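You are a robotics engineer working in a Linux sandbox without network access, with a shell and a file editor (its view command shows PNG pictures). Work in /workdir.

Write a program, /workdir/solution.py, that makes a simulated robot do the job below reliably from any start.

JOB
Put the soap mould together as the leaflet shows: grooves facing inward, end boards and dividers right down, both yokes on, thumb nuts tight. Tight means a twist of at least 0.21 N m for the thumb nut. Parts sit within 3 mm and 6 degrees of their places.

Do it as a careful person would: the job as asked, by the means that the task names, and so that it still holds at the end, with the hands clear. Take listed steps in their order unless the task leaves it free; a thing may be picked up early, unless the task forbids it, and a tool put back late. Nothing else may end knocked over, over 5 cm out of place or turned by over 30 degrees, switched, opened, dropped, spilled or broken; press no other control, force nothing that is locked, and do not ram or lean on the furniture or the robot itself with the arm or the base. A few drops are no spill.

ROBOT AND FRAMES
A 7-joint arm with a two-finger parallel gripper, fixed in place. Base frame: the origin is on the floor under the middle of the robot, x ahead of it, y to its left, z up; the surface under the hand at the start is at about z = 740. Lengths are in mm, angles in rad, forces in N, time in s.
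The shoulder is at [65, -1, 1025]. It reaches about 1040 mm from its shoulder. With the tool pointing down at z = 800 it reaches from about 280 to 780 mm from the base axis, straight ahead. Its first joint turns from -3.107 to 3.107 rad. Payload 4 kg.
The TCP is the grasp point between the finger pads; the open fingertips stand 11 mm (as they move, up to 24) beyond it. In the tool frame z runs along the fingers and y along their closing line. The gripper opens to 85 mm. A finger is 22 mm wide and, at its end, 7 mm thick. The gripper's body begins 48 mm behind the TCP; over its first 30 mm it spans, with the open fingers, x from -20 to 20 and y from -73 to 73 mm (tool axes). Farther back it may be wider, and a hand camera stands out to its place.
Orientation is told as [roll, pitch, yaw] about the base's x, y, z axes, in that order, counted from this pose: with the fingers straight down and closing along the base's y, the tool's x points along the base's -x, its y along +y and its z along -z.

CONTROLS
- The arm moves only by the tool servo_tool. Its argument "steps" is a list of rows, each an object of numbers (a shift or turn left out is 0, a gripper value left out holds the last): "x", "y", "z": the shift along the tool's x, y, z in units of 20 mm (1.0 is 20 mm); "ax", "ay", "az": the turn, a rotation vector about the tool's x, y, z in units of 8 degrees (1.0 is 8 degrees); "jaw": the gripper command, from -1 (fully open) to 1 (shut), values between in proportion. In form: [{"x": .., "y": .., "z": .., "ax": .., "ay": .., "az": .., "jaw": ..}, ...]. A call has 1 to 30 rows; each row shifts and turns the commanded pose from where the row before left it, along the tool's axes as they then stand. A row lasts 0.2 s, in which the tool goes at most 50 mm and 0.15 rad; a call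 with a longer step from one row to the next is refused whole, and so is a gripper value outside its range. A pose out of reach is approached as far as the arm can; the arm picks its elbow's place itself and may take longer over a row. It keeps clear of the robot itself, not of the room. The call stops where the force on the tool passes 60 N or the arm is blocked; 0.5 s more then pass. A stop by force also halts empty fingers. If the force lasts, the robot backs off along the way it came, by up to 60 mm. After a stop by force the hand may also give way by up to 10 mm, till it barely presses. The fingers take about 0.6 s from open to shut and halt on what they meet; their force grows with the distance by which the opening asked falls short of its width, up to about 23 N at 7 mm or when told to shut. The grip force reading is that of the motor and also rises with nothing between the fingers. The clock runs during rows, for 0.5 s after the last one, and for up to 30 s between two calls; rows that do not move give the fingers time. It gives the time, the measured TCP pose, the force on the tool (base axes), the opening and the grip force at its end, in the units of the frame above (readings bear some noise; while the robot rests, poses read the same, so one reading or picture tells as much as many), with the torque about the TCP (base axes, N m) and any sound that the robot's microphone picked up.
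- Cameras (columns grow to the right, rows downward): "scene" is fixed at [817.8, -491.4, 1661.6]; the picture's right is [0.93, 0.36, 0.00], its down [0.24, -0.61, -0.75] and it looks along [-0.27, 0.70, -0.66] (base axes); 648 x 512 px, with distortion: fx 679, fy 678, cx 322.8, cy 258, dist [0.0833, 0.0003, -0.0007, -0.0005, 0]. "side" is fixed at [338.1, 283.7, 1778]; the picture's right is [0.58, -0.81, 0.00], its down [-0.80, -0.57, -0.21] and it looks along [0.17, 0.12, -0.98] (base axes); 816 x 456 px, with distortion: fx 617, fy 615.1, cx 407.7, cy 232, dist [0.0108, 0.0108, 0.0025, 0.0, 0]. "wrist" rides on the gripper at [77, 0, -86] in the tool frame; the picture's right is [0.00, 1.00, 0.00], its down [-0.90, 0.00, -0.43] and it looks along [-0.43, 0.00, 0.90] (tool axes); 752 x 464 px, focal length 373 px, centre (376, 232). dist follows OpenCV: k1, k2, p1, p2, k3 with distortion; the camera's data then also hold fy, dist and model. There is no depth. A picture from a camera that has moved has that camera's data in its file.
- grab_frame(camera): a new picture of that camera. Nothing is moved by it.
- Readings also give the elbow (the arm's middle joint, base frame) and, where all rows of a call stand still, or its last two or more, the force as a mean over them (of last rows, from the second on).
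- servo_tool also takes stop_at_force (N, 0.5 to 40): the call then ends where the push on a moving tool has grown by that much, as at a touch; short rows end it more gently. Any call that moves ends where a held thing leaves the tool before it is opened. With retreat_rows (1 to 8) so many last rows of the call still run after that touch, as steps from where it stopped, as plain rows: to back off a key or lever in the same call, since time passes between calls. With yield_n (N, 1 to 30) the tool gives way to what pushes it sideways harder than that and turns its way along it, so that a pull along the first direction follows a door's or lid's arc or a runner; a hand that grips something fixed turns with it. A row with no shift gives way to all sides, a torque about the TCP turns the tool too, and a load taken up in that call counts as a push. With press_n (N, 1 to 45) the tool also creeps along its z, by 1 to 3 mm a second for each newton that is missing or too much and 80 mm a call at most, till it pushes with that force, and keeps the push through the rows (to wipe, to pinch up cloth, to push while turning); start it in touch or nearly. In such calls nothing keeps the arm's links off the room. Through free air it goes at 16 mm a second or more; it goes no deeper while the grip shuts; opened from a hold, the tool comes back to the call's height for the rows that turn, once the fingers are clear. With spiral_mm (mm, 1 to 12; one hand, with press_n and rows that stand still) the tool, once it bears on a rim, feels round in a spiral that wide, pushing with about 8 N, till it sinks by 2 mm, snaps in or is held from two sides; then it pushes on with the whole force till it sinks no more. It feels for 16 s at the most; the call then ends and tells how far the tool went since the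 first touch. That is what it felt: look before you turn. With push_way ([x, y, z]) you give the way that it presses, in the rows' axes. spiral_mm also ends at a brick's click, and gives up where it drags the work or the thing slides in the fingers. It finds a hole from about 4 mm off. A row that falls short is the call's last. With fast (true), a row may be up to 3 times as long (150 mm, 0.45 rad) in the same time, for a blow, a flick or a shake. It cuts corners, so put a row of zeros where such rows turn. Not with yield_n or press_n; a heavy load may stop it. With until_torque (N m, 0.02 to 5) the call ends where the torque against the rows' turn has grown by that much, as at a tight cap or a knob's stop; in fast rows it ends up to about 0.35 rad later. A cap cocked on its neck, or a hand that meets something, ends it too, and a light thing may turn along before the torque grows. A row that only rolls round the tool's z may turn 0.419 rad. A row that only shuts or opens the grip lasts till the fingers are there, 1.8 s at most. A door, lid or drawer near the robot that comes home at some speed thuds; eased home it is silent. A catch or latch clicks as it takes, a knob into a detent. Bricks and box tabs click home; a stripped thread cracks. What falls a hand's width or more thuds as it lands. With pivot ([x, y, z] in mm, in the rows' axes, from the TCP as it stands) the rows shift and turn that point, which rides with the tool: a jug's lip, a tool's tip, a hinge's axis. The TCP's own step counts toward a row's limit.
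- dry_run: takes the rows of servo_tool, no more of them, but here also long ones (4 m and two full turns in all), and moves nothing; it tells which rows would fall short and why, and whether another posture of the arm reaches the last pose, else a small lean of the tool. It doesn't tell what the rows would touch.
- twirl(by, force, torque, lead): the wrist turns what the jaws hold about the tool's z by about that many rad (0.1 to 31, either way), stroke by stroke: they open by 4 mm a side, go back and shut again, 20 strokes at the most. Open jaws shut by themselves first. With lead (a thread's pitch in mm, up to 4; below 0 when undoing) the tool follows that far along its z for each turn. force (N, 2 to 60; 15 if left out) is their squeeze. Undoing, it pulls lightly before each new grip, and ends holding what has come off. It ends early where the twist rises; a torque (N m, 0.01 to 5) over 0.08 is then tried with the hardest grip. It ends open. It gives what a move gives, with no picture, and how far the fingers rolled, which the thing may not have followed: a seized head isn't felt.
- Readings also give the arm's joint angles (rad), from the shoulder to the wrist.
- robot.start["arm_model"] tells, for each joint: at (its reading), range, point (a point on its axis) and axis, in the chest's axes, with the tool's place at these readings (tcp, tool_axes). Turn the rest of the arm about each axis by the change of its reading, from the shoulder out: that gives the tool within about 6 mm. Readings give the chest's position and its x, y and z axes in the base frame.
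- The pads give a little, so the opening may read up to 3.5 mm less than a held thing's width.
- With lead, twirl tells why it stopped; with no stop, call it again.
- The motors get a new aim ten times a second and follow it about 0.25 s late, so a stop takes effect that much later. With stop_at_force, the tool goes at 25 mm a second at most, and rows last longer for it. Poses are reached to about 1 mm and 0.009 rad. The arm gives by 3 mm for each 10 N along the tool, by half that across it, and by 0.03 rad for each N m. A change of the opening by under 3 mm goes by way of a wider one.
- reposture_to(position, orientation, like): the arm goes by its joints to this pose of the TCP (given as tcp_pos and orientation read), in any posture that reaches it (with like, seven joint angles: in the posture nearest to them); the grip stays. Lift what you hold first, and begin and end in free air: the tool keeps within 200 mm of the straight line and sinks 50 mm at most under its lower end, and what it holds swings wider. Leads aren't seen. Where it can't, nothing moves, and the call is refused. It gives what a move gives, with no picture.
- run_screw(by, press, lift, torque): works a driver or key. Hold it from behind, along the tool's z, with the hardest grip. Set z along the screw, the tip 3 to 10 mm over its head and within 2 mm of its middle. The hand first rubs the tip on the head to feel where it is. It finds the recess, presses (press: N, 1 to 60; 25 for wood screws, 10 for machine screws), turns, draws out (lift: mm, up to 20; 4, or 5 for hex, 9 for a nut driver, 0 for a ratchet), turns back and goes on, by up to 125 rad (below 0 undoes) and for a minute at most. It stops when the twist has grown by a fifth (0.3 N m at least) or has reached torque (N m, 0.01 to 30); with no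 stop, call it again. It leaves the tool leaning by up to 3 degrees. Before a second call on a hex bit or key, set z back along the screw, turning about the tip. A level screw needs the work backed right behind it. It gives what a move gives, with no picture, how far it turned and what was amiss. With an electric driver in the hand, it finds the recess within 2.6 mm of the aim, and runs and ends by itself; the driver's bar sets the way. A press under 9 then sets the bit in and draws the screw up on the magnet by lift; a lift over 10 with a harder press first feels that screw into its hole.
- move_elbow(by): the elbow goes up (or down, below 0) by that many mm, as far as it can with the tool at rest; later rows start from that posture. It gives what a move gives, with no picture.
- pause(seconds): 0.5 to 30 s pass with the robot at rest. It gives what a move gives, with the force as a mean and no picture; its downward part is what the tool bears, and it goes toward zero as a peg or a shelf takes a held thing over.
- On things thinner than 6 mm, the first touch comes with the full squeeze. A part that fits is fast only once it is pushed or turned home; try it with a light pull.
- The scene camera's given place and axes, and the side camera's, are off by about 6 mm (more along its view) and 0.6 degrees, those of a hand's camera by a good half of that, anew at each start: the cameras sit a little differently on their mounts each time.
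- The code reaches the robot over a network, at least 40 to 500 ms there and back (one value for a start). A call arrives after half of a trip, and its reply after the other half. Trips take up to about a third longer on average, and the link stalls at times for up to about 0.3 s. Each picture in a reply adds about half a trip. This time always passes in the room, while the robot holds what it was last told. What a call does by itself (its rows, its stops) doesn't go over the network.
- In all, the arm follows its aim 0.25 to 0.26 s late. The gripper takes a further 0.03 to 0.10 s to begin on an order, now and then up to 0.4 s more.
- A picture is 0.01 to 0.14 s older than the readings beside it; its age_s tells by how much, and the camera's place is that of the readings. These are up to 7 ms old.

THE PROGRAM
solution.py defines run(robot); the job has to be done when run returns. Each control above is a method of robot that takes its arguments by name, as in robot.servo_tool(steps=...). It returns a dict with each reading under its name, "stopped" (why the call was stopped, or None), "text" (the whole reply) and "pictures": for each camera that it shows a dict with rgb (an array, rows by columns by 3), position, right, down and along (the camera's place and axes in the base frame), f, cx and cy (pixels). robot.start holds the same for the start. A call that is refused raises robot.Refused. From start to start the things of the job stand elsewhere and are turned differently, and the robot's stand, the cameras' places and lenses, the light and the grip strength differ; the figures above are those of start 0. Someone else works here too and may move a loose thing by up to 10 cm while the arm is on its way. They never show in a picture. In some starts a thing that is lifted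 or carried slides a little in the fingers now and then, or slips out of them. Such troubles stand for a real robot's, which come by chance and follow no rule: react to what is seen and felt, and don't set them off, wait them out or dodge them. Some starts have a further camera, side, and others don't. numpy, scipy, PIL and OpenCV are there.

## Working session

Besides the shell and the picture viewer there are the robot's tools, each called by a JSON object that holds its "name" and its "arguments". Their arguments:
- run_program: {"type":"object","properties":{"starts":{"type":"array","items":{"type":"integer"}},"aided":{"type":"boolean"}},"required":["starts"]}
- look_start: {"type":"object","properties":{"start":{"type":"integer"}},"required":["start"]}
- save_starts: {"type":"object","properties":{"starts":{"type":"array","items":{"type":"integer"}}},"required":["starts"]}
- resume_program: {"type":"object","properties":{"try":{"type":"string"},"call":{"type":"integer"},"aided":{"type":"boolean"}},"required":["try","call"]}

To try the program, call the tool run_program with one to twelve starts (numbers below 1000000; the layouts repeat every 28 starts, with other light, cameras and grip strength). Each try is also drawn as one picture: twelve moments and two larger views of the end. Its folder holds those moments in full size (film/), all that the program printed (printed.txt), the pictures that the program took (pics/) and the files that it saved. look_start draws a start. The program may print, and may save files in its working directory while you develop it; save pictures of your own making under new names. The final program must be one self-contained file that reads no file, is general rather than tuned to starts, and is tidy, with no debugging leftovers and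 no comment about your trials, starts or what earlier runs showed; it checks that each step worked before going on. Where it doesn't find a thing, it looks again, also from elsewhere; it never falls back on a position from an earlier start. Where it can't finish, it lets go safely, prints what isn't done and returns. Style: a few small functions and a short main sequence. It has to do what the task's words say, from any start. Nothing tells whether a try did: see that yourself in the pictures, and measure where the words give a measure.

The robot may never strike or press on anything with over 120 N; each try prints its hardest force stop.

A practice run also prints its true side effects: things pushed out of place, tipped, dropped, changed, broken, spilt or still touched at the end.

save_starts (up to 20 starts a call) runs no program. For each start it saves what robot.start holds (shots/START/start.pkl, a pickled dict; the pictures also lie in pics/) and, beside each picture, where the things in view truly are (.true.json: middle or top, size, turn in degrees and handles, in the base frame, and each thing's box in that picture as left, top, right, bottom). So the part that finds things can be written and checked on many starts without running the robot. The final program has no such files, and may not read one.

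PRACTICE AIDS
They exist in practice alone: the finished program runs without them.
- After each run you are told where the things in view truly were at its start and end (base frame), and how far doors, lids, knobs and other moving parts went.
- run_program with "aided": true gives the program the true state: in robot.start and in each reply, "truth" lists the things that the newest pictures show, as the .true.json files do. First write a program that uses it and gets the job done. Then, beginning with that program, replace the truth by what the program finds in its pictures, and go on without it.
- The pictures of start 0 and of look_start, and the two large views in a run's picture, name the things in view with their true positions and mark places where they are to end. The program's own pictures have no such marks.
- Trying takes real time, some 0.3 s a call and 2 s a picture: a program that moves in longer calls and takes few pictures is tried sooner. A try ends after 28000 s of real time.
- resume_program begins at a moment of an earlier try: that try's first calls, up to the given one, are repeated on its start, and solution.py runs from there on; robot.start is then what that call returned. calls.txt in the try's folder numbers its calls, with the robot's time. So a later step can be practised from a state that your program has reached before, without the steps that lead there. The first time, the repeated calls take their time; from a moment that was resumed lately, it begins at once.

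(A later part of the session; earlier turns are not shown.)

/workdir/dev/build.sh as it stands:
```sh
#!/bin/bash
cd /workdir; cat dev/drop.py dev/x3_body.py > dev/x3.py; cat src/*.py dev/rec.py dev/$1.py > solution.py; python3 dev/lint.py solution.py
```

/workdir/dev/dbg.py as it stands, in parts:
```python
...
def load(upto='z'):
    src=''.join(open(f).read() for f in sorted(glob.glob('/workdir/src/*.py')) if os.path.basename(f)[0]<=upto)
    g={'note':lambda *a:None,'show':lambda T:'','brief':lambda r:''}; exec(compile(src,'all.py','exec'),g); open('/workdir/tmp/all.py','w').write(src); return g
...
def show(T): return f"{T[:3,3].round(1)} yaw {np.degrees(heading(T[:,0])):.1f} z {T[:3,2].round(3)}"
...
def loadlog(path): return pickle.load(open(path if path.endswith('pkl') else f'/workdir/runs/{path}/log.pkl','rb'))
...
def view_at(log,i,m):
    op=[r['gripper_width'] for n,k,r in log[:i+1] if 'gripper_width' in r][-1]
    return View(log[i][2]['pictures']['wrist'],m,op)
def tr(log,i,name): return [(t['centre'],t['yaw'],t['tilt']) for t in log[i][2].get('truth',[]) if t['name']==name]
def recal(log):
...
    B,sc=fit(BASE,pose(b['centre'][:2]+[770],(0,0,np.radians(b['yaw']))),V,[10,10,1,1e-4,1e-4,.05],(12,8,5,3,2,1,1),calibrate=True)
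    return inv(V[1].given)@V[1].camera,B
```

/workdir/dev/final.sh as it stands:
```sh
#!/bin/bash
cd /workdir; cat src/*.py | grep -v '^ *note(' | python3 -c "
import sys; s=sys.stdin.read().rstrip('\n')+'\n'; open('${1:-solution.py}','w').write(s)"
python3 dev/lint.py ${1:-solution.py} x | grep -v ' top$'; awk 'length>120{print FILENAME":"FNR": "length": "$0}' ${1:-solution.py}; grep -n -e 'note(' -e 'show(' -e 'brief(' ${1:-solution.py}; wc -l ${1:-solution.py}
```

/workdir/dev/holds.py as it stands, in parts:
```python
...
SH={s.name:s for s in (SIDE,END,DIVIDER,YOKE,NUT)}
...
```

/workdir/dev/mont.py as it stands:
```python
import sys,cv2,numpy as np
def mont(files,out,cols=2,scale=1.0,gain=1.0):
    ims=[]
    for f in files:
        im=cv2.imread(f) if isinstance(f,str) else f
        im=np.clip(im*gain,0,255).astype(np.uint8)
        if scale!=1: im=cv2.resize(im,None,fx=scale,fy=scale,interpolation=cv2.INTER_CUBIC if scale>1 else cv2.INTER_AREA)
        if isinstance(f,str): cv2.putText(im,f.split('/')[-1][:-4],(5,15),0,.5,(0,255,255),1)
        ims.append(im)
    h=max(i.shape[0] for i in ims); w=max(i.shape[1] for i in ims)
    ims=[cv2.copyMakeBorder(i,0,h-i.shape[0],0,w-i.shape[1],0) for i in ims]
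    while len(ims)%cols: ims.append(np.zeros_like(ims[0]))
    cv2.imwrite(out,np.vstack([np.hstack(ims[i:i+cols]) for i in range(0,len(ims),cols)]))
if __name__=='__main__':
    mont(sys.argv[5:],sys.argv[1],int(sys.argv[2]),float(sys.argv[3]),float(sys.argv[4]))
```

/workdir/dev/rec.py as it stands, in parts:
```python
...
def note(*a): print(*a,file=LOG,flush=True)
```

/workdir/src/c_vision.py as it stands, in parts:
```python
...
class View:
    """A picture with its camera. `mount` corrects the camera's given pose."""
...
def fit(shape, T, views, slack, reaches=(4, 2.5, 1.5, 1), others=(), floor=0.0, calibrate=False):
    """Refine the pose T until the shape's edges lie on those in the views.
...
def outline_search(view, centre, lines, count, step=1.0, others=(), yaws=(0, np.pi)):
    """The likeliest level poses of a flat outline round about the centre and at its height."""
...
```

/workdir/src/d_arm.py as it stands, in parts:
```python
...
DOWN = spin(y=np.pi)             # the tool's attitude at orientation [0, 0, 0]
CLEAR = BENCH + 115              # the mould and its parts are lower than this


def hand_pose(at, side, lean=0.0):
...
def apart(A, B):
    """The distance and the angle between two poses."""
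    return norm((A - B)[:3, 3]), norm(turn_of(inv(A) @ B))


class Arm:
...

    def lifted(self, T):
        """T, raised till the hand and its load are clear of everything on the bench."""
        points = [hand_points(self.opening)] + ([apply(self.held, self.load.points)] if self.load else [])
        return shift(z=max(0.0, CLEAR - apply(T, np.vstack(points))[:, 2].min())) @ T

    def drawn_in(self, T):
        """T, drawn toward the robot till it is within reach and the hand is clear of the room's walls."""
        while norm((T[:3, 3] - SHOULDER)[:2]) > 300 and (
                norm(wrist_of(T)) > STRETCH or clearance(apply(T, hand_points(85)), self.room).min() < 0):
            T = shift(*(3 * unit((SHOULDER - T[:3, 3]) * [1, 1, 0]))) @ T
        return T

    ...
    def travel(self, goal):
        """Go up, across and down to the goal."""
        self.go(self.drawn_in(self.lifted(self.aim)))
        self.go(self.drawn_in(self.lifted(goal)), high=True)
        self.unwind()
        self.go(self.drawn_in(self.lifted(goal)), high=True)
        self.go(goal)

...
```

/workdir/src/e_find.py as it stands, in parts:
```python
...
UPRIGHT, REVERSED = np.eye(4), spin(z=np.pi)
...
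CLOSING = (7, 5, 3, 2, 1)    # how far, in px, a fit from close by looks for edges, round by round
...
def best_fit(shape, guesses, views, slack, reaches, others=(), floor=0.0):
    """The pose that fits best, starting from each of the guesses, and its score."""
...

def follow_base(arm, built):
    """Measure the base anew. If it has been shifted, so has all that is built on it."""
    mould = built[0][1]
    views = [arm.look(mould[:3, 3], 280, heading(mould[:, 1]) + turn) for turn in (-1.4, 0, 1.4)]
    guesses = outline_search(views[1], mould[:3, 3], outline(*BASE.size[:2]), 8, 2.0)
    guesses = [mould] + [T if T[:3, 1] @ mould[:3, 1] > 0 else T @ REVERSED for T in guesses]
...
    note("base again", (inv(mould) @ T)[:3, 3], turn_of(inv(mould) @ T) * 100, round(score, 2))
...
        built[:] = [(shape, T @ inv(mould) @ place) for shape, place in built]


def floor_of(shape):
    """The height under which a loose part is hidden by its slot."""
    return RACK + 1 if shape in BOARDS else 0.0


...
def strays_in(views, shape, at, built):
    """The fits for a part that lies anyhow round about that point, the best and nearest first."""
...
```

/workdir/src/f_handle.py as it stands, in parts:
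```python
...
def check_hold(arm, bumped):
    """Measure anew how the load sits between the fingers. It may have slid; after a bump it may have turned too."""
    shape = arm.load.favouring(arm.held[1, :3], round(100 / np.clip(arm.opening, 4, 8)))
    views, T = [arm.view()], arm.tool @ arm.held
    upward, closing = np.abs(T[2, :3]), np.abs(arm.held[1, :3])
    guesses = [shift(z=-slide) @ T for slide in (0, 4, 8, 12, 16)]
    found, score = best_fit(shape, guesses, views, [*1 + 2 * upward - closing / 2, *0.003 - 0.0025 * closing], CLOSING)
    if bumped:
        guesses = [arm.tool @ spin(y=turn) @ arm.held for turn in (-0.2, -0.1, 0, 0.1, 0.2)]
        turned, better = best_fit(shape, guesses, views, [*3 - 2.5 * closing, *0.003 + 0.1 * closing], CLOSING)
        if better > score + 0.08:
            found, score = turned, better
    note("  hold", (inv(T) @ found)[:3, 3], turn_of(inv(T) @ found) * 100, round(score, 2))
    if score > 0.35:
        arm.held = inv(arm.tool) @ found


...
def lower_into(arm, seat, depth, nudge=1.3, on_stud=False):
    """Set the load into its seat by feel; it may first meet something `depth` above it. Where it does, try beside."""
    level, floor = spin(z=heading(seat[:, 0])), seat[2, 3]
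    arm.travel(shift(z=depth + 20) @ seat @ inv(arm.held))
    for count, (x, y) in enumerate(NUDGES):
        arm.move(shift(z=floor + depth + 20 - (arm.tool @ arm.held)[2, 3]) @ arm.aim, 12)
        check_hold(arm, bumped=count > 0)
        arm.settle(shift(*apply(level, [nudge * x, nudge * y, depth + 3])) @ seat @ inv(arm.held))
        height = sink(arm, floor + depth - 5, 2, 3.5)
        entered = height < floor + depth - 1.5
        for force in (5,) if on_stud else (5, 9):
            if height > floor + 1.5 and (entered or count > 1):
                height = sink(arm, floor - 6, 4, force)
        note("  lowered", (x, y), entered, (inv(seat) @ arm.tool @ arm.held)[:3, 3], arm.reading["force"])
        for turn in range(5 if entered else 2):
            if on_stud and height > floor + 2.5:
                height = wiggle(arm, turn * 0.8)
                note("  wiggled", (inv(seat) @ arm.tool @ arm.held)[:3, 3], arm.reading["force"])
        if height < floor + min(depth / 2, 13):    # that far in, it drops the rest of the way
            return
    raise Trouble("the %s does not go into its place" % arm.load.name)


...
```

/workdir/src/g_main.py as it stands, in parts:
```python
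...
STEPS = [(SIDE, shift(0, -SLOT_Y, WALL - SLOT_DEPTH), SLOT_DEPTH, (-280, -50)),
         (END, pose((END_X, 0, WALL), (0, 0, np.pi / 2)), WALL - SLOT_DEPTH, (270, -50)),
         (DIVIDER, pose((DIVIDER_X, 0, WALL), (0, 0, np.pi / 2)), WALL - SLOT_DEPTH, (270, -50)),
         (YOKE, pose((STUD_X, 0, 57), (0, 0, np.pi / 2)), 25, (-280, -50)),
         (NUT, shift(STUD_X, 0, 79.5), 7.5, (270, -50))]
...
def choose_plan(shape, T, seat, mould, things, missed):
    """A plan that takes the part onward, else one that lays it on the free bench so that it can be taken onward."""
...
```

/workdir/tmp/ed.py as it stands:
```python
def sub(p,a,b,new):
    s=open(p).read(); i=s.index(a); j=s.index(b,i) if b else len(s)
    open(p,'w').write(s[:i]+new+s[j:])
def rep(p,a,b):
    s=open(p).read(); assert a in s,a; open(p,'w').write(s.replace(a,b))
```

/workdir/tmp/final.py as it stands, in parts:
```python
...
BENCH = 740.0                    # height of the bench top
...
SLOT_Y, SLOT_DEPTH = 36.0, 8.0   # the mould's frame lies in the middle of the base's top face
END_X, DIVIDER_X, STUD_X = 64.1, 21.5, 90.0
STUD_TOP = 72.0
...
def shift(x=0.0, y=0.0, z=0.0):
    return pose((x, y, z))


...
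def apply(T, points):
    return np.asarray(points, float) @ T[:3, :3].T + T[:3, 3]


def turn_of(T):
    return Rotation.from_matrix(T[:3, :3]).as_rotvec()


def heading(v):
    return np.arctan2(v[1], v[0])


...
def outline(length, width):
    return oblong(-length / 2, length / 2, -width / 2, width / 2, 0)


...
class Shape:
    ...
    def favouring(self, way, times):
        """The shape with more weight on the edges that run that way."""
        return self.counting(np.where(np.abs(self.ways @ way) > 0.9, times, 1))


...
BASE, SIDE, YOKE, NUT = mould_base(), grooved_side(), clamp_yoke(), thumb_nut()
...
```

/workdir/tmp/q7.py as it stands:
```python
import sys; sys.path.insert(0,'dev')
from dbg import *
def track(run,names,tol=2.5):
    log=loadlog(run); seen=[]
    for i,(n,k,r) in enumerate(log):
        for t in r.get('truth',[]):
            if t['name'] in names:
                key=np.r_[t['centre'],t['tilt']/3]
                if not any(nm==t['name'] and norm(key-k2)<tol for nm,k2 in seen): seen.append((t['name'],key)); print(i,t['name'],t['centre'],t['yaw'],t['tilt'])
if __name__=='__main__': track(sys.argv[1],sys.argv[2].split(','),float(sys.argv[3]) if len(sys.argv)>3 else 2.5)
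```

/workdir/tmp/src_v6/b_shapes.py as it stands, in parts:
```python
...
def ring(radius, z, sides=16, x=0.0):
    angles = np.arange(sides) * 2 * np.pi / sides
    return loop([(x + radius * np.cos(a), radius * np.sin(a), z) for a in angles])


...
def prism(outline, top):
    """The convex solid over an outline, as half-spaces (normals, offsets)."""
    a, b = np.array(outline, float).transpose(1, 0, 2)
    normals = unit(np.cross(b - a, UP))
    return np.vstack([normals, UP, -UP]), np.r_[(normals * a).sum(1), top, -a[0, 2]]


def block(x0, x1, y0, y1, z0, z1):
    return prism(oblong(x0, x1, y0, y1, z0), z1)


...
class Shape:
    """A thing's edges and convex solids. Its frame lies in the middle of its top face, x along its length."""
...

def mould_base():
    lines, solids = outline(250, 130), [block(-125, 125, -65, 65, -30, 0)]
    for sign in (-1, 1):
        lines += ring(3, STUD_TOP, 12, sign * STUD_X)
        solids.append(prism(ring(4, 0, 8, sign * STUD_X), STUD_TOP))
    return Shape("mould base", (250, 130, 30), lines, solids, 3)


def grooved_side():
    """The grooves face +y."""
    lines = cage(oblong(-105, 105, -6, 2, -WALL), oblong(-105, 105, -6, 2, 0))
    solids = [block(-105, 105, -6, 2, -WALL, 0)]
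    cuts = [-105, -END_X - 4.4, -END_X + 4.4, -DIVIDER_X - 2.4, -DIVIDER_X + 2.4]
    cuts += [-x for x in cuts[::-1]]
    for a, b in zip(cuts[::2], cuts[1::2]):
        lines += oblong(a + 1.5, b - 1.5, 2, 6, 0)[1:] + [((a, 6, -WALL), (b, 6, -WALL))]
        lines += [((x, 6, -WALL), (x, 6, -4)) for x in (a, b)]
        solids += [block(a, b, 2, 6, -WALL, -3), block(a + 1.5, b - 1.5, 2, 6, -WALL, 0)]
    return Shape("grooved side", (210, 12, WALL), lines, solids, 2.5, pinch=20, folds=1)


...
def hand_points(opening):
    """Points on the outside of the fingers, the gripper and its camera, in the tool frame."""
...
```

```bash
cd /workdir; cut -c1-220 runs/028_start100/notes.txt | head -60; python3 tmp/q7.py 028_start100 'mould base,grooved side' 1.5
```

```text
base first [ 446.8 -395.4  769.6] yaw 44.9 z [-0. -0.  1.] 0.8979752597471435
base [ 446.2 -392.5  770.2] yaw -135.3 z [-0. -0.  1.] 0.89921336800115
spot grooved side [0.78, 0.74, 0.53, 0.5, 0.48]
examined grooved side [ 700.3 -233.6  799. ] yaw 46.0 z [ 0. -0.  1.] 0.7603071592376257
rack [('[ 660.6 -195.3  752. ] yaw -134.1 z [-0.  0.  1.]', np.float64(0.48832920101666266))]
  plan [ 0.   -0.   -3.35] [-0.  0. -1.] 12.0 [-0. 36. 47.] yaw 180.0 z [-0. -0.  1.] 15
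  hover [ 700.5 -233.6  799. ] yaw 46.0 z [ 0. -0.  1.] 0.76507797457572
  gripped False time=60.5 tcp_p=[700.8, -234.1, 796.0] force=[-0.9, 0.2, 1.4] wrist=[0.05, 0.03, 0.07] gripp=11.8 grip_=26.7 stopp=None
  hold [ 0.   -0.18 -0.3 ] [-0.03 -0.01 -0.44] 0.77
  lowered (0, 0) True [ 0.15  0.03 -0.44] [0.2, 1.5, 0.2]
  seated [ 0.1   0.3  -0.15] [ 0.5   0.27 -0.04] 0.65
spot grooved side [0.77, 0.42, 0.37, 0.37, 0.36]
examined grooved side [ 660.7 -195.9  798.4] yaw -134.1 z [ 0. -0.  1.] 0.7959766582494705
rack [('[ 660.6 -195.4  752. ] yaw -134.1 z [ 0. -0.  1.]', np.float64(0.6041862854266405))]
  plan [-0.    0.   -3.35] [ 0. -0. -1.] 12.0 [ -0. -36.  47.] yaw 0.0 z [ 0. -0.  1.] 49
  hover [ 660.8 -196.2  798.6] yaw -134.0 z [0. 0. 1.] 0.7355132986243924
  gripped False time=130.1 tcp_p=[661.7, -195.4, 794.8] force=[-0.6, 0.0, -0.8] wrist=[0.0, 0.02, 0.0] gripp=12.0 grip_=27.1 stopp=None
  hold [ 0.84  0.28 -4.4 ] [-0.    0.   -0.06] 0.2
  lowered (0, 0) True [-0.42 -0.49 -5.61] [-5.7, 5.3, 22.2]
  seated [-1.03  0.54  8.89] [ 2.67 -0.91  1.99] 0.19
  seated [ 2.15 -0.85  3.76] [-3.89  4.73  0.49] 0.38
base again [23.39 -1.   -0.  ] [ 0.   -0.    0.61] 0.43
strays grooved side 95 [('[ 550.8 -472.2  796.5] yaw -45.1 z [0.71 0.71 0.01]', 0.37), ('[ 501.3 -521.   798.8] yaw 135.2 z [-0.7  -0.71 -0.01]', 0.37), ('[ 476.5 -467.1  818.8] yaw 135.0 z [-0.71 -0.7  -0.05]', 0.33)]
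spot grooved side [0.56, 0.55, 0.51, 0.39, 0.25]
spot grooved side [0.3, 0.24, 0.23, 0.17, 0.16]
spot grooved side [0.31, 0.25, 0.23, 0.22, 0.21]
spot grooved side [0.59, 0.58, 0.56, 0.55, 0.38]
examined grooved side [ 686.6 -250.8  796.5] yaw 45.5 z [-0.02 -0.    1.  ] 0.13107430211574475
examined grooved side [ 662.5 -270.6  808.8] yaw 46.1 z [-0.04  0.06  1.  ] 0.1311930284606665
examined grooved side [ 649.  -215.7  791.8] yaw -134.6 z [ 0.04 -0.08  1.  ] 0.2564596077647013
examined grooved side [ 637.7 -227.8  793.5] yaw -134.4 z [ 0.02 -0.11  0.99] 0.21875480145642964
spot grooved side [0.56, 0.52, 0.41, 0.26, 0.22]
spot grooved side [0.45, 0.38, 0.32, 0.3, 0.27]
spot grooved side [0.56, 0.55, 0.46, 0.45, 0.29]
spot grooved side [0.59, 0.42, 0.41, 0.39, 0.38]
examined grooved side [ 208.9 -660.3  788.9] yaw -44.8 z [-0.01 -0.04  1.  ] 0.05202631271274805
examined grooved side [ 275.6 -588.8  799.1] yaw -133.8 z [ 0.06 -0.03  1.  ] 0.2252499423730965
strays grooved side 141 [('[ 667.3 -200.3  743.1] yaw 46.0 z [-0.72  0.69 -0.01]', 0.43), ('[ 667.3 -200.3  743.1] yaw 46.0 z [-0.72  0.69 -0.01]', 0.43), ('[ 680.5 -186.6  743.3] yaw 46.0 z [-0.72  0.69 -0.01]', 0.41)]
strays grooved side 147 [('[ 681.5 -144.4  857.7] yaw 136.0 z [-0.69 -0.72 -0.  ]', 0.49), ('[ 676.7 -149.2  858.4] yaw 126.2 z [-0.7  -0.71  0.03]', 0.46), ('[ 628.3 -136.1  757.6] yaw 45.8 z [-0.71  0.69 -0.18]', 0.42)
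strays grooved side 153 [('[ 615.8 -250.5  745.7] yaw -44.6 z [0.7  0.71 0.  ]', 0.43), ('[ 414.1 -108.8  795.9] yaw -7.8 z [0.15 0.99 0.04]', 0.3), ('[ 399.7 -152.6  754. ] yaw -9.2 z [ 0.16  0.99 -0.01]', 0.29)]
strays grooved side 159 [('[ 437.6 -349.5  823. ] yaw -135.4 z [ 0.3  -0.38  0.87]', 0.33), ('[ 514.6 -434.2  818.6] yaw -44.7 z [0.71 0.7  0.05]', 0.28), ('[ 491.1 -457.6  816.9] yaw 135.2 z [-0.71 -0.7  -0.05]', 0.28)]
strays grooved side 166 [('[ 493.3 -169.3  898. ] yaw -35.8 z [0.69 0.72 0.04]', 0.64), ('[ 265.9 -121.   773.5] yaw -141.6 z [-0.3   0.56 -0.77]', 0.47), ('[ 497.1 -183.3  904.6] yaw 173.5 z [0.67 0.74 0.13]', 0.47)]
strays grooved side 172 [('[ 578.8 -288.8  745.5] yaw 135.8 z [-0.67 -0.69 -0.26]', 0.52), ('[ 578.8 -288.8  745.5] yaw 135.8 z [-0.67 -0.69 -0.26]', 0.52), ('[ 443.6 -331.7  796.5] yaw 45.5 z [-0.7   0.71 -0.04]', 0.43)
strays grooved side 180 [('[ 342.9 -525.3  746.2] yaw -45.3 z [ 0.7   0.69 -0.17]', 0.48), ('[ 342.9 -525.3  746.4] yaw -45.3 z [ 0.7   0.69 -0.17]', 0.48), ('[ 401.2 -465.3  873.6] yaw 22.5 z [ 0.48 -0.05 -0.88]', 0.35)
strays grooved side 186 [('[ 270.2 -584.6  750.5] yaw 46.0 z [-0.71  0.7  -0.08]', 0.38), ('[ 277.7 -590.5  754.4] yaw -134.3 z [ 0.71 -0.7   0.02]', 0.38), ('[ 256.6 -609.1  744.2] yaw 45.6 z [ 0.01 -0.01 -1.  ]', 0.36)
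strays grooved side 192 [('[ 283.  -548.1  822.1] yaw -172.3 z [ 0.35 -0.88  0.33]', 0.44), ('[  33.  -381.   919.8] yaw -44.8 z [-0.05  0.85 -0.53]', 0.45), ('[ 204.3 -517.8  744.6] yaw 44.7 z [-0.68  0.69 -0.25]', 0.4)
0 grooved side [661.0, -195.0, 771.0] -134.0 0
0 grooved side [701.0, -233.0, 771.0] 46.0 0
0 mould base [446.0, -392.0, 791.0] -135.0 0
24 grooved side [702.0, -233.0, 791.0] 46.0 0
25 grooved side [700.0, -234.0, 885.0] 46.0 0
26 grooved side [473.0, -419.0, 883.0] 45.0 0
27 grooved side [471.0, -417.0, 816.0] 45.0 0
28 grooved side [471.0, -417.0, 818.0] 45.0 0
30 grooved side [473.0, -419.0, 800.0] 45.0 0
33 grooved side [472.0, -418.0, 794.0] 45.0 0
34 grooved side [471.0, -418.0, 790.0] 45.0 0
58 grooved side [661.0, -196.0, 776.0] -134.0 0
59 grooved side [662.0, -196.0, 870.0] -134.0 0
60 grooved side [441.0, -346.0, 884.0] -136.0 31
60 grooved side [460.0, -428.0, 790.0] 45.0 0
60 mould base [435.0, -403.0, 791.0] -135.0 0
61 grooved side [442.0, -345.0, 815.0] -135.0 15
62 grooved side [440.0, -347.0, 808.0] -135.0 11
64 grooved side [439.0, -348.0, 794.0] -135.0 3
```

```bash
cd /workdir; sed -n 31,80p dev/dbg.py; python3 - <<'E'
import sys; sys.path.insert(0,'dev')
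from dbg import *
log=loadlog('028_start100')
idx=[i for i,(n,k,r) in enumerate(log) if n=='grab_frame' and 58<i<96]
print(idx)
ims=[cv2.resize(np.ascontiguousarray(log[i][2]['pictures']['wrist']['rgb'][...,::-1]),None,fx=.7,fy=.7) for i in [idx[0],idx[1]]+idx[6:10]]
cv2.imwrite('tmp/m.png',np.vstack([np.hstack(ims[:3]),np.hstack(ims[3:6])]))
for i in range(56,68):
    n,k,r=log[i]; print(i,n,r.get('tcp_pos'),r.get('force'),r.get('wrist_torque'),r.get('gripper_width'),r.get('stopped'))
E
```

```text
    seen={}
    for name,k,r in log:
        for t in r.get('truth',[]): seen[(t['name'],tuple(t['centre']))]=t
    return list(seen.values())
def tool_of(r): return pose(r["tcp_pos"], Rotation.from_euler("xyz", r["orientation"]).as_rotvec()) @ DOWN
def calls(log,lo,hi):
    for i,(n,k,r) in enumerate(log[:hi]):
        if i>=lo: print(i,n[:5],len(k.get('steps',[])),{a:b for a,b in k.items() if a not in('steps','camera')} or '',r.get('tcp_pos',''),r.get('gripper_width',''),r.get('grip_force',''),r.get('force',''),r.get('wrist_torque',''),str(r.get('stopped') or '')[:50])
def view_at(log,i,m):
    op=[r['gripper_width'] for n,k,r in log[:i+1] if 'gripper_width' in r][-1]
    return View(log[i][2]['pictures']['wrist'],m,op)
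def tr(log,i,name): return [(t['centre'],t['yaw'],t['tilt']) for t in log[i][2].get('truth',[]) if t['name']==name]
def recal(log):
    V=views_of(log[:[i for i,c in enumerate(log) if c[0]=='grab_frame'][3]+1]); b=[t for t in truths(log) if t['name']=='mould base'][0]
    B,sc=fit(BASE,pose(b['centre'][:2]+[770],(0,0,np.radians(b['yaw']))),V,[10,10,1,1e-4,1e-4,.05],(12,8,5,3,2,1,1),calibrate=True)
    return inv(V[1].given)@V[1].camera,B
[63, 74, 76, 78, 80, 82, 84, 86, 88, 90, 92, 94]
56 servo_tool [661.7, -195.5, 794.7] [-0.8, 0.1, -0.3] [0.0, 0.04, 0.0] 23.8 None
57 servo_tool [661.7, -195.4, 794.8] [-0.6, 0.0, -0.8] [0.0, 0.02, 0.0] 12.0 None
58 servo_tool [661.0, -195.5, 814.0] [0.1, 0.8, -0.3] [-0.01, -0.03, 0.02] 12.0 None
59 servo_tool [661.8, -196.2, 907.1] [-1.1, -0.6, -0.6] [0.0, -0.03, 0.0] 12.0 None
60 servo_tool [420.7, -365.9, 907.3] [-0.7, -0.8, -0.4] [-0.03, 0.02, 0.01] 12.0 None
61 servo_tool [422.6, -364.0, 845.4] [1.0, 0.4, 2.9] [-0.16, 0.12, 0.02] 12.0 None
62 servo_tool [421.8, -365.1, 840.3] [1.4, 1.8, 2.6] [-0.17, 0.09, 0.04] 12.0 None
63 grab_frame None None None None None
64 servo_tool [421.5, -365.9, 829.4] [-1.1, 2.6, 12.1] [0.06, 0.17, 0.1] 12.0 None
65 servo_tool [421.6, -366.3, 829.1] [-4.9, 2.5, 20.4] [0.17, 0.25, 0.19] 12.4 None
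66 servo_tool [421.7, -366.0, 827.6] [-5.7, 3.0, 22.4] [0.23, 0.26, 0.25] 12.4 None
67 servo_tool [421.3, -365.3, 815.9] [-5.4, 4.1, 21.0] [0.17, 0.16, 0.21] 12.0 None
```

View /workdir/tmp/m.png

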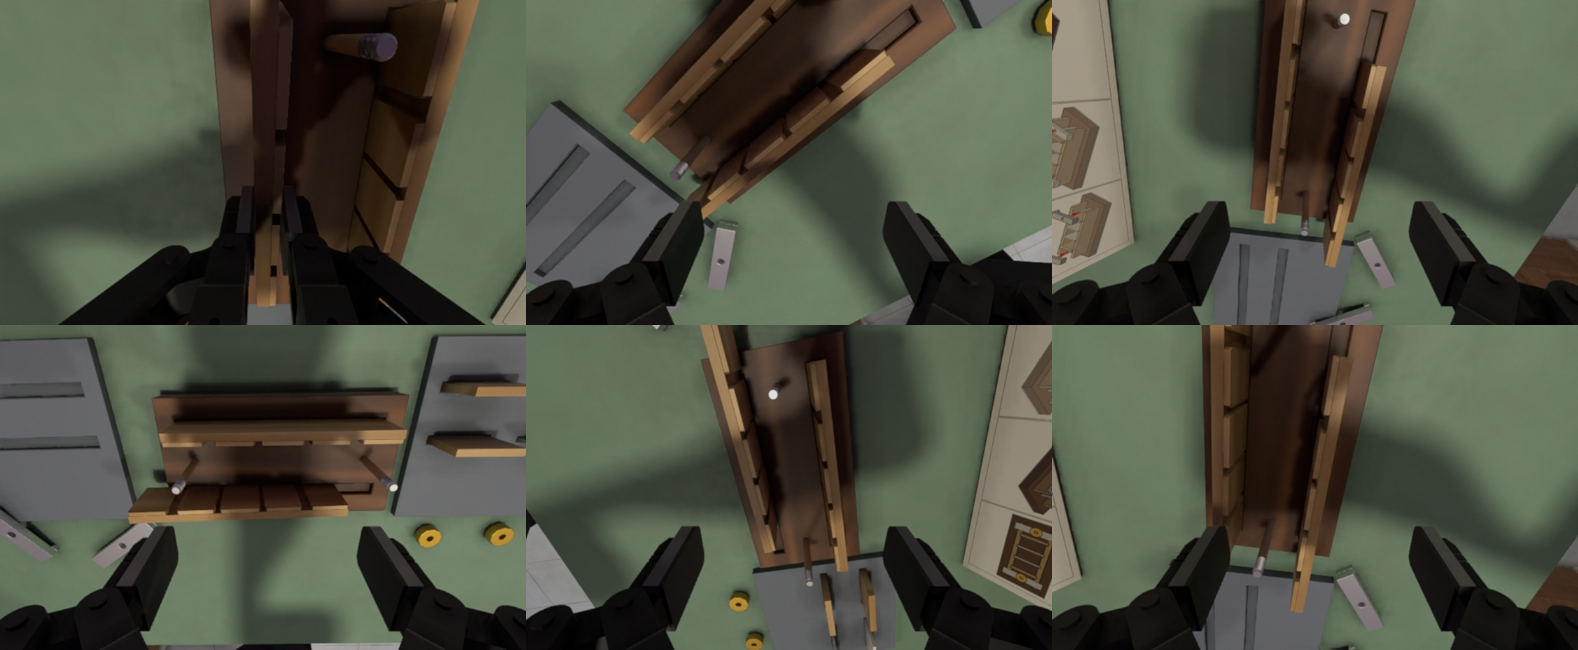

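```bash
cd /workdir; cat > tmp/b1.py <<'E'
import sys; sys.path.insert(0,'dev')
from dbg import *
log=loadlog('028_start100'); m,B=recal(log)
if B[:2,1]@B[:2,3]<0: B=B@REVERSED
views=[view_at(log,i,m) for i in (84,86,88)]
built=[(BASE,B),(SIDE,B@REVERSED@STEPS[0][1])]
G=outline_search(views[1], B[:3, 3], outline(*BASE.size[:2]), 8, 2.0)
G=[B]+[T if T[:3, 1] @ B[:3, 1] > 0 else T @ REVERSED for T in G]+[B@shift(15.5)]
for g in G:
    print(show(inv(B)@g),end=' -> ')
    for oth,re in ((built[1:],(8,5,3,2,1)),((),(8,5,3,2,1)),((),(12,8,5,3,2,1))):
        T,s=fit(BASE,g,views,[10, 10, 0.01, 1e-4, 1e-4, 0.05],re,oth); print((inv(B)@T)[:2,3],round(s,2),end=' | ')
    print()
B2=T; built=[(BASE,B2),(SIDE,B2@REVERSED@STEPS[0][1])]
views=[view_at(log,i,m) for i in (90,92,94)]
for T,s in strays_in(views,SIDE,np.r_[(B@STEPS[0][1])[:2,3],770],built)[:4]: print(show(inv(B2)@T),s)
print(tr(log,94,'grooved side'))
E
python3 tmp/b1.py; cat runs/02[4-8]*/notes.txt runs/01[5-9]*/notes.txt | grep '^  hold' | awk '{print $NF}' | sort -n | head -20 | tr '\n' ' '; echo; cat runs/0*/notes.txt | grep '^  hold' | tr -d '[]' | awk '{if ($4<-3 || $4>3) print $2,$3,$4,$NF}' | sort -n -k3 | tr '\n' ';'
```

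```text
[-0.  0. -0.] yaw 0.0 z [0. 0. 1.] -> [-3.15 -1.15] 0.21 | [-3.15 -1.15] 0.23 | [-3.15 -1.15] 0.23 | 
[24.   1.5  0. ] yaw -0.8 z [-0. -0.  1.] -> [23.39 -1.  ] 0.43 | [23.39 -1.  ] 0.41 | [23.39 -1.  ] 0.41 | 
[-29.7   4.1  -0. ] yaw 1.8 z [-0. -0.  1.] -> [-29.75   3.42] 0.19 | [-29.75   3.42] 0.18 | [-29.69  -0.37] 0.22 | 
[ 29.1 106.2   0. ] yaw 0.5 z [-0. -0.  1.] -> [ 29.2  106.85] 0.12 | [ 29.02 106.57] 0.14 | [ 28.99 111.75] 0.19 | 
[-29.6 -10.1  -0. ] yaw 1.8 z [-0. -0.  1.] -> [-29.21  -9.43] 0.13 | [-29.19  -9.45] 0.13 | [-26.57  -7.23] 0.1 | 
[ 21.9 130.2   0. ] yaw 0.5 z [-0. -0.  1.] -> [ 23.02 128.77] 0.3 | [ 23.02 128.77] 0.3 | [ 23.02 128.77] 0.3 | 
[-26.  104.5   0. ] yaw 0.5 z [-0. -0.  1.] -> [-25.73 106.12] 0.17 | [-25.72 106.14] 0.19 | [-25.86 111.12] 0.25 | 
[ 29.8 -23.9   0. ] yaw 0.5 z [-0. -0.  1.] -> [ 29.41 -23.18] 0.15 | [ 29.5  -23.43] 0.16 | [ 29.49 -18.2 ] 0.2 | 
[219.3 -11.6   0. ] yaw 89.6 z [-0. -0.  1.] -> [219.36 -11.39] 0.27 | [219.36 -11.39] 0.27 | [219.36 -11.39] 0.26 | 
[15.5  0.   0. ] yaw 0.0 z [0. 0. 1.] -> [15.49 -1.03] 0.73 | [15.49 -1.03] 0.71 | [15.49 -1.03] 0.71 | 
[-46.7 -35.3   1.2] yaw -179.9 z [-0.04 -0.03 -1.  ] 0.37316720038893203
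[15.9 75.3 48.6] yaw -90.0 z [ 1.   -0.   -0.05] 0.3259722101883706
[83.1 77.2 30. ] yaw -89.0 z [1.   0.02 0.08] 0.3126379011474847
[-39.2  75.7  56.9] yaw 90.0 z [-1.   -0.    0.03] 0.27847019830958936
[([438.0, -348.0, 794.0], -135.0, 3), ([460.0, -428.0, 790.0], 45.0, 0)]
0.2 0.4 0.44 0.48 0.52 0.53 0.53 0.54 0.54 0.56 0.56 0.56 0.59 0.6 0.61 0.61 0.61 0.62 0.63 0.63 
-1.76 -0.03 -17.53 0.53;-0.08 0.54 -12.58 0.87;-0.23 0.03 -10.24 0.4;-0.29 -0.28 -9.02 0.48;0.22 0.68 -7.62 0.66;-0.79 -0.27 -7.14 0.67;-0.27 0.7 -6.95 0.72;-0.43 0.33 -6.81 0.85;-2.21 -0.2 -6.7 0.77;0.4 -0.31 -6.54 0.8;-0.9 -0.23 -6.26 0.66;-0.17 0.48 -5.99 0.77;0.04 0.16 -5.87 0.75;-0.1 0.39 -5.57 0.78;-0.72 -0.17 -5.57 0.7;-0.14 0.31 -5.53 0.74;-0.65 -0.02 -5.5 0.75;1.06 0.56 -5.48 0.47;-0.54 0.05 -5.47 0.83;1.36 0.39 -5.2 0.76;-0.6 0.16 -5.19 0.69;-0.4 0.23 -5.16 0.86;-0.22 -0.34 -5.05 0.82;-0.36 0.23 -4.84 0.77;-0.54 -0.38 -4.68 0.76;0.3 0.18 -4.64 0.7;0.39 -0.32 -4.61 0.7;-0.2 -0.45 -4.51 0.68;0.84 0.28 -4.4 0.2;2.46 -0. -4.19 0.71;-2.43 0.68 -4.08 0.65;1.27 0.02 -3.22 0.75;-2.25 0.18 -3.11 0.81;-0.68 0.31 3.19 0.87;-0.6 0.13 3.23 0.84;-1.07 0.01 3.23 0.65;-2.51 -0.06 3.25 0.68;-1.7 -0.52 3.29 0.66;2.11 -0.12 3.31 0.69;-1.99 0.32 3.32 0.7;-1.42 0.2 3.38 0.68;-1.94 0.74 3.41 0.72;-1.72 -0.23 3.56 0.77;-1.86 0.22 3.6 0.81;2.15 -0.5 3.95 0.73;0.11 0.63 7.62 0.72;
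```

```bash
cd /workdir; python3 - <<'E'
import sys; sys.path.insert(0,'tmp')
from ed import *
sub('src/b_shapes.py','def mould_base','def grooved_side','''def mould_base():
    """Its solids leave the two slots for the sides free."""
    lines = outline(250, 130)
    solids = [block(-125, 125, -65, 65, -30, -SLOT_DEPTH), block(-125, 125, 7 - SLOT_Y, SLOT_Y - 7, -30, 0)]
    for sign in (-1, 1):
        lines += ring(3, STUD_TOP, 12, sign * STUD_X)
        solids += [prism(ring(4, 0, 8, sign * STUD_X), STUD_TOP),
                   block(*sorted((sign * 106, sign * 125)), -65, 65, -30, 0),
                   block(-125, 125, *sorted((sign * (SLOT_Y + 7), sign * 65)), -30, 0)]
    return Shape("mould base", (250, 130, 30), lines, solids, 3)


''')
sub('src/e_find.py','def follow_base','def floor_of','''def follow_base(arm, built):
    """Measure the base anew. If it has been shifted, so has all that is built on it."""
    mould = built[0][1]
    views = [arm.look(mould[:3, 3], 280, heading(mould[:, 1]) + turn) for turn in (-1.4, 0, 1.4)]
    guesses = outline_search(views[1], mould[:3, 3], outline(*BASE.size[:2]), 8, 2.0)
    guesses = [mould] + [T if T[:3, 1] @ mould[:3, 1] > 0 else T @ REVERSED for T in guesses]
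    for _ in range(2):
        T, score = best_fit(BASE, guesses, views, [10, 10, 0.01, 1e-4, 1e-4, 0.05], (8, 5, 3, 2, 1), built[1:])
        guesses = [T @ shift(x, y) for x in (-8, 0, 8) for y in (-8, 0, 8)]    # its foot may pass for its top edge
    note("base again", (inv(mould) @ T)[:3, 3], turn_of(inv(mould) @ T) * 100, round(score, 2))
    if score > 0.5 and np.greater(apart(T, mould), (1.2, 0.012)).any():
        built[:] = [(shape, T @ inv(mould) @ place) for shape, place in built]


''')
rep('src/d_arm.py','''CLEAR = BENCH + 115              # the mould and its parts are lower than this
''','''CLEAR = BENCH + 115              # the mould and its parts are lower than this
SLIDE = 30.0                     # how far a load may slide down between the fingers
''')
sub('src/d_arm.py','    def lifted(','    def drawn_in','''    def lifted(self, T):
        """T, raised till the hand and its load are clear of everything on the bench."""
        lowest = apply(T, hand_points(self.opening))[:, 2].min()
        if self.load:
            lowest = min(lowest, apply(T @ self.held, self.load.points)[:, 2].min() - SLIDE)
        return shift(z=max(0.0, CLEAR - lowest)) @ T

''')
rep('src/f_handle.py','arm.travel(shift(z=depth + 20) @ seat','arm.travel(shift(z=depth + SLIDE) @ seat')
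rep('src/f_handle.py','shift(z=floor + depth + 20 - (arm','shift(z=floor + depth + SLIDE - (arm')
rep('src/f_handle.py','for slide in (0, 4, 8, 12, 16)]','for slide in np.arange(0, arm.load.pinch + 11, 4)]')
E
cat > tmp/b1.py <<'E'
import sys; sys.path.insert(0,'dev')
from dbg import *
log=loadlog('028_start100'); m,B=recal(log)
if B[:2,1]@B[:2,3]<0: B=B@REVERSED
class A:
    def __init__(s,ids): s.ids=list(ids)
    def look(s,*a): return view_at(log,s.ids.pop(0),m)
built=[(BASE,B),(SIDE,B@REVERSED@STEPS[0][1])]
follow_base(A((84,86,88)),built); B2=built[0][1]; print(show(inv(B)@B2))
views=[view_at(log,i,m) for i in (90,92,94)]
for T,s in strays_in(views,SIDE,np.r_[(B@STEPS[0][1])[:2,3],770],built)[:4]: print(show(inv(B2)@T),s)
T=strays_in(views,SIDE,np.r_[(B@STEPS[0][1])[:2,3],770],built)[0][0]
p=choose_plan(SIDE,T,B2@STEPS[0][1],B2,built,[]); print(p.grasp[:3,3],show(inv(B2)@p.goal))
E
python3 tmp/b1.py; cat tmp/h6.py; grep -c . dev/holds.py
```

```text
[15.5 -1.  -0. ] yaw 0.4 z [-0. -0.  1.]
[-40.  -35.7  51.7] yaw -0.2 z [0.05 0.01 1.  ] 0.7078492619736927
[-40.  -35.7  51.7] yaw -0.2 z [0.05 0.   1.  ] 0.7070691310593253
[-40.  -35.7  51.6] yaw -0.1 z [0.05 0.03 1.  ] 0.6798370558028157
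[-78.7 -38.8  -1.7] yaw 179.9 z [-0.04 -0.06 -1.  ] 0.5413813808953772
[-0.    0.   -3.35] [  0. -36.  47.] yaw 0.0 z [-0.  0.  1.]
import sys; sys.path.insert(0,'tmp')
from h3 import *
def mk(times,slides,reaches,sx=1):
  def f(shape,v,T,held):
    upward, closing = np.abs(T[2, :3]), np.abs(held[1, :3])
    s=shape.counting(np.where(np.abs(shape.ways@held[1,:3])>0.9,times if shape is not DIVIDER else 2*times,1))
    return best_fit(s,[shift(z=-s)@T for s in slides],[v],[*sx + (3-sx) * upward - closing*(sx-.5), *0.003 - 0.0025 * closing],reaches)
  f.__name__=str((times,slides,reaches,sx)); return f
for f in (mk(12,(0,4,8,12,16),CLOSING),mk(6,(0,3,6,9,12,15),(5,3,2,1))):
    E={}
    for d in H:
        s=SH[d['shape']]; v=View(*d['view']); T=d['T']
        if abs(d['err'][0])>3 or abs(d['err'][1])>3: continue
        F,sc=f(s,v,T,inv(d['G'])@T); e=apply(inv(T)@F,s.middle)-s.middle-d['err']
        E.setdefault(s.name,[]).append(np.r_[e,sc])
        if abs(e[2])>2.2 or abs(e[0])>2: print('  ',d['run'],d['i'],s.name,d['err'],e,round(sc,2))
    print(f.__name__,{k:(np.mean(v,0),np.std(v,0)) for k,v in E.items()})
34
```

```bash
cd /workdir; cat tmp/h3.py | head -12; cat > tmp/h7.py <<'E'
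import sys; sys.path.insert(0,'tmp')
from h3 import *
def f(shape,v,T,held,op):
    upward, closing = np.abs(T[2, :3]), np.abs(held[1, :3])
    s=shape.favouring(held[1, :3], round(100 / np.clip(op, 4, 8)))
    return best_fit(s,[shift(z=-s)@T for s in np.arange(0, shape.pinch + 11, 4)],[v],[*1 + 2 * upward - closing / 2, *0.003 - 0.0025 * closing],CLOSING)
E={}
for d in H:
    s=SH[d['shape']]; v=View(*d['view']); T=d['T']
    if abs(d['err'][0])>3 or abs(d['err'][1])>3: continue
    F,sc=f(s,v,T,inv(d['G'])@T,s.size[1]); e=apply(inv(T)@F,s.middle)-s.middle-d['err']
    E.setdefault(s.name,[]).append(np.r_[e,sc])
    if abs(e[2])>2.2 or abs(e[0])>2: print('  ',d['run'],d['i'],s.name,d['err'],e,round(sc,2))
print({k:(len(v),np.mean(v,0),np.std(v,0)) for k,v in E.items()})
E
timeout 570 python3 tmp/h7.py
```

```text
import sys; sys.path.insert(0,'dev')
from holds import *
H=pickle.load(open('tmp/holds.pkl','rb'))
def cur(shape,v,T,held):
    upward, closing = np.abs(T[2, :3]), np.abs(held[1, :3])
    return best_fit(shape.crosswise(6),[shift(z=-s)@T for s in (0,4,8)],[v],[*1 + 2 * upward - closing / 2, *0.003 - 0.0025 * closing],CLOSING)
def many(shape,v,T,held):
    upward, closing = np.abs(T[2, :3]), np.abs(held[1, :3])
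    return best_fit(shape.crosswise(6),[shift(z=-s)@T for s in range(0,18,2)],[v],[*0.5 + upward, *0.003 - 0.0025 * closing],(4,3,2,1))
def many2(shape,v,T,held):
    upward, closing = np.abs(T[2, :3]), np.abs(held[1, :3])
    return best_fit(shape.crosswise(6),[shift(z=-s)@T for s in range(0,18,2)],[v],[*0.25 + upward+closing/4, *0.003 - 0.0025 * closing],(5,3,2,1))
   010_start7 160 divider [ 0.28 -1.31  0.21] [  0.87   0.29 -23.84] 0.63
   019_start4 59 grooved side [-0.39 -0.45 -1.  ] [-0.34  0.28  2.53] 0.81
   023_start16 138 end board [-0.35 -1.   -0.26] [ 0.99  1.02 -2.43] 0.59
{'grooved side': (49, array([0.04, 0.09, 0.27, 0.76]), array([0.38, 0.45, 0.75, 0.07])), 'end board': (54, array([-0.15, -0.02, -0.49,  0.83]), array([0.46, 0.52, 0.71, 0.06])), 'divider': (41, array([-0.22,  0.02, -1.01,  0.69]), array([0.51, 0.63, 3.69, 0.12])), 'clamp yoke': (11, array([-0.23, -0.1 , -0.38,  0.79]), array([0.5 , 0.49, 0.58, 0.03])), 'thumb nut': (19, array([ 0.19, -0.06,  0.6 ,  0.58]), array([0.3 , 0.63, 0.61, 0.04]))}
```

```bash
cd /workdir; python3 - <<'E'
import sys; sys.path.insert(0,'tmp')
from ed import *
rep('src/f_handle.py','for slide in np.arange(0, arm.load.pinch + 11, 4)]','for slide in np.arange(0, SLIDE if arm.load is SIDE else 18, 4)]')
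E
bash dev/final.sh tmp/final.py; bash dev/build.sh full; (timeout 1500 python3 tmp/d4.py > tmp/d4.out 2>&1 &) ; echo
```

```text
unused {'run'}
1228 tmp/final.py
undefined self top
undefined T top
undefined axis top
undefined heights top
```

{"name": "run_program", "arguments": {"starts": [100,104,105,106], "aided": true}}

```text
start 100: the program ran to its end; ended at 1216 s after 377 calls; force stops 0; side effects: none; picture: runs/029_start100/film.png
truly, at the start (base frame, mm): grooved side middle [661.0, -195.0, 771.0], turned -134.0 degrees; end board middle [305.0, -555.0, 771.0], turned -135.0 degrees; divider middle [234.0, -626.0, 771.0], turned -135.0 degrees; clamp yoke middle [602.0, -95.0, 755.0], turned -18.0 degrees; grooved side middle [701.0, -233.0, 771.0], turned 46.0 degrees; end board middle [344.0, -594.0, 771.0], turned -135.0 degrees; divider middle [273.0, -665.0, 771.0], turned -135.0 degrees; clamp yoke middle [492.0, -171.0, 748.0], turned 81.0 degrees; thumb nut middle [209.0, -463.0, 747.0], turned -107.0 degrees; thumb nut middle [143.0, -532.0, 747.0], turned 52.0 degrees; mould base middle [446.0, -392.0, 791.0], turned -135.0 degrees; dividers board middle [269.0, -590.0, 746.0], turned -135.0 degrees
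truly, at the end (base frame, mm): grooved side middle [421.0, -366.0, 789.0], turned -135.0 degrees; end board middle [491.0, -347.0, 797.0], turned -45.0 degrees; divider middle [430.0, -407.0, 797.0], turned -45.0 degrees; clamp yoke middle [382.0, -456.0, 818.0], turned -45.0 degrees; grooved side middle [472.0, -418.0, 789.0], turned 45.0 degrees; end board middle [401.0, -438.0, 797.0], turned -45.0 degrees; divider middle [461.0, -377.0, 797.0], turned -45.0 degrees; clamp yoke middle [510.0, -329.0, 818.0], turned 134.0 degrees; thumb nut middle [382.0, -456.0, 834.0], turned -98.0 degrees; thumb nut middle [510.0, -329.0, 834.0], turned 74.0 degrees; mould base middle [446.0, -393.0, 791.0], turned -135.0 degrees; dividers board middle [270.0, -591.0, 746.0], turned -135.0 degrees; mould leaflet middle [670.0, -615.0, 873.0], turned -137.0 degrees; sides board middle [661.0, -195.0, 746.0], turned -134.0 degrees
The mould is together and both thumb nuts are tight.

start 104: the program ran to its end; ended at 1162 s after 372 calls; force stops 0; side effects: none; picture: runs/029_start104/film.png
truly, at the start (base frame, mm): grooved side middle [637.0, -225.0, 771.0], turned -132.0 degrees; end board middle [269.0, -590.0, 771.0], turned -135.0 degrees; divider middle [199.0, -661.0, 771.0], turned -135.0 degrees; clamp yoke middle [588.0, -131.0, 755.0], turned 121.0 degrees; grooved side middle [678.0, -261.0, 771.0], turned 48.0 degrees; end board middle [308.0, -629.0, 771.0], turned -135.0 degrees; divider middle [238.0, -700.0, 771.0], turned -135.0 degrees; clamp yoke middle [496.0, -241.0, 755.0], turned 140.0 degrees; thumb nut middle [150.0, -503.0, 747.0], turned -38.0 degrees; thumb nut middle [160.0, -632.0, 759.0], turned 49.0 degrees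; sides board middle [637.0, -225.0, 746.0], turned -132.0 degrees; mould base middle [411.0, -428.0, 791.0], turned -135.0 degrees
truly, at the end (base frame, mm): grooved side middle [385.0, -402.0, 789.0], turned -135.0 degrees; end board middle [455.0, -382.0, 797.0], turned -45.0 degrees; divider middle [395.0, -443.0, 797.0], turned -45.0 degrees; clamp yoke middle [348.0, -491.0, 818.0], turned 135.0 degrees; grooved side middle [436.0, -453.0, 789.0], turned 45.0 degrees; end board middle [366.0, -474.0, 797.0], turned -45.0 degrees; divider middle [426.0, -412.0, 797.0], turned -45.0 degrees; clamp yoke middle [473.0, -364.0, 818.0], turned 135.0 degrees; thumb nut middle [474.0, -363.0, 834.0], turned -21.0 degrees; thumb nut middle [347.0, -491.0, 834.0], turned 28.0 degrees; mould base middle [411.0, -427.0, 791.0], turned -135.0 degrees; dividers board middle [232.0, -624.0, 746.0], turned -135.0 degrees; mould leaflet middle [608.0, -668.0, 873.0], turned -138.0 degrees; sides board middle [637.0, -225.0, 746.0], turned -132.0 degrees
The mould is together and both thumb nuts are tight.

start 105: the program ran to its end; ended at 1249 s after 366 calls; force stops 0; side effects: none; picture: runs/029_start105/film.png
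truly, at the start (base frame, mm): grooved side middle [670.0, -186.0, 771.0], turned -132.0 degrees; end board middle [305.0, -555.0, 771.0], turned -135.0 degrees; divider middle [234.0, -626.0, 771.0], turned -135.0 degrees; clamp yoke middle [644.0, -93.0, 756.0], turned 179.0 degrees; grooved side middle [711.0, -223.0, 771.0], turned 48.0 degrees; end board middle [344.0, -594.0, 771.0], turned -135.0 degrees; divider middle [273.0, -665.0, 771.0], turned -135.0 degrees; clamp yoke middle [554.0, -157.0, 755.0], turned 93.0 degrees; thumb nut middle [217.0, -484.0, 750.0], turned 100.0 degrees; thumb nut middle [120.0, -548.0, 747.0], turned -58.0 degrees; mould base middle [446.0, -392.0, 791.0], turned -135.0 degrees
truly, at the end (base frame, mm): grooved side middle [421.0, -366.0, 789.0], turned -135.0 degrees; end board middle [491.0, -346.0, 797.0], turned -45.0 degrees; divider middle [431.0, -407.0, 797.0], turned -45.0 degrees; clamp yoke middle [383.0, -455.0, 818.0], turned 135.0 degrees; grooved side middle [472.0, -417.0, 789.0], turned 45.0 degrees; end board middle [401.0, -437.0, 797.0], turned -45.0 degrees; divider middle [461.0, -376.0, 797.0], turned -45.0 degrees; clamp yoke middle [510.0, -328.0, 818.0], turned 135.0 degrees; thumb nut middle [383.0, -456.0, 834.0], turned 97.0 degrees; thumb nut middle [509.0, -328.0, 834.0], turned -48.0 degrees; mould base middle [446.0, -392.0, 791.0], turned -135.0 degrees; dividers board middle [271.0, -592.0, 746.0], turned -135.0 degrees; mould leaflet middle [669.0, -615.0, 873.0], turned -135.0 degrees; sides board middle [670.0, -186.0, 746.0], turned -132.0 degrees
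The mould is together and both thumb nuts are tight.

start 106: the program ran to its end; ended at 1077 s after 306 calls; force stops 0; side effects: none; picture: runs/029_start106/film.png
truly, at the start (base frame, mm): grooved side middle [652.0, -202.0, 771.0], turned -130.0 degrees; end board middle [269.0, -590.0, 771.0], turned -135.0 degrees; divider middle [199.0, -661.0, 771.0], turned -135.0 degrees; clamp yoke middle [618.0, -130.0, 756.0], turned -47.0 degrees; grooved side middle [694.0, -238.0, 771.0], turned 50.0 degrees; end board middle [308.0, -629.0, 771.0], turned -135.0 degrees; divider middle [238.0, -700.0, 771.0], turned -135.0 degrees; clamp yoke middle [476.0, -161.0, 748.0], turned 53.0 degrees; thumb nut middle [220.0, -501.0, 759.0], turned -154.0 degrees; thumb nut middle [103.0, -578.0, 747.0], turned 133.0 degrees; mould base middle [411.0, -428.0, 791.0], turned -135.0 degrees
truly, at the end (base frame, mm): grooved side middle [386.0, -402.0, 790.0], turned -135.0 degrees; end board middle [456.0, -383.0, 797.0], turned -45.0 degrees; divider middle [426.0, -413.0, 797.0], turned -45.0 degrees; clamp yoke middle [618.0, -130.0, 756.0], turned -47.0 degrees; grooved side middle [437.0, -453.0, 790.0], turned 45.0 degrees; end board middle [365.0, -473.0, 797.0], turned -45.0 degrees; divider middle [238.0, -700.0, 771.0], turned -135.0 degrees; clamp yoke middle [476.0, -161.0, 748.0], turned 53.0 degrees; thumb nut middle [220.0, -501.0, 759.0], turned -154.0 degrees; thumb nut middle [103.0, -578.0, 747.0], turned 133.0 degrees; sides board middle [653.0, -203.0, 746.0], turned -130.0 degrees; mould base middle [411.0, -428.0, 791.0], turned -135.0 degrees; mould leaflet middle [645.0, -642.0, 873.0], turned -139.0 degrees
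Stopped: no loose divider was found. Not done: the second divider, the first clamp yoke, the second clamp yoke, the first thumb nut, the second thumb nut.
```

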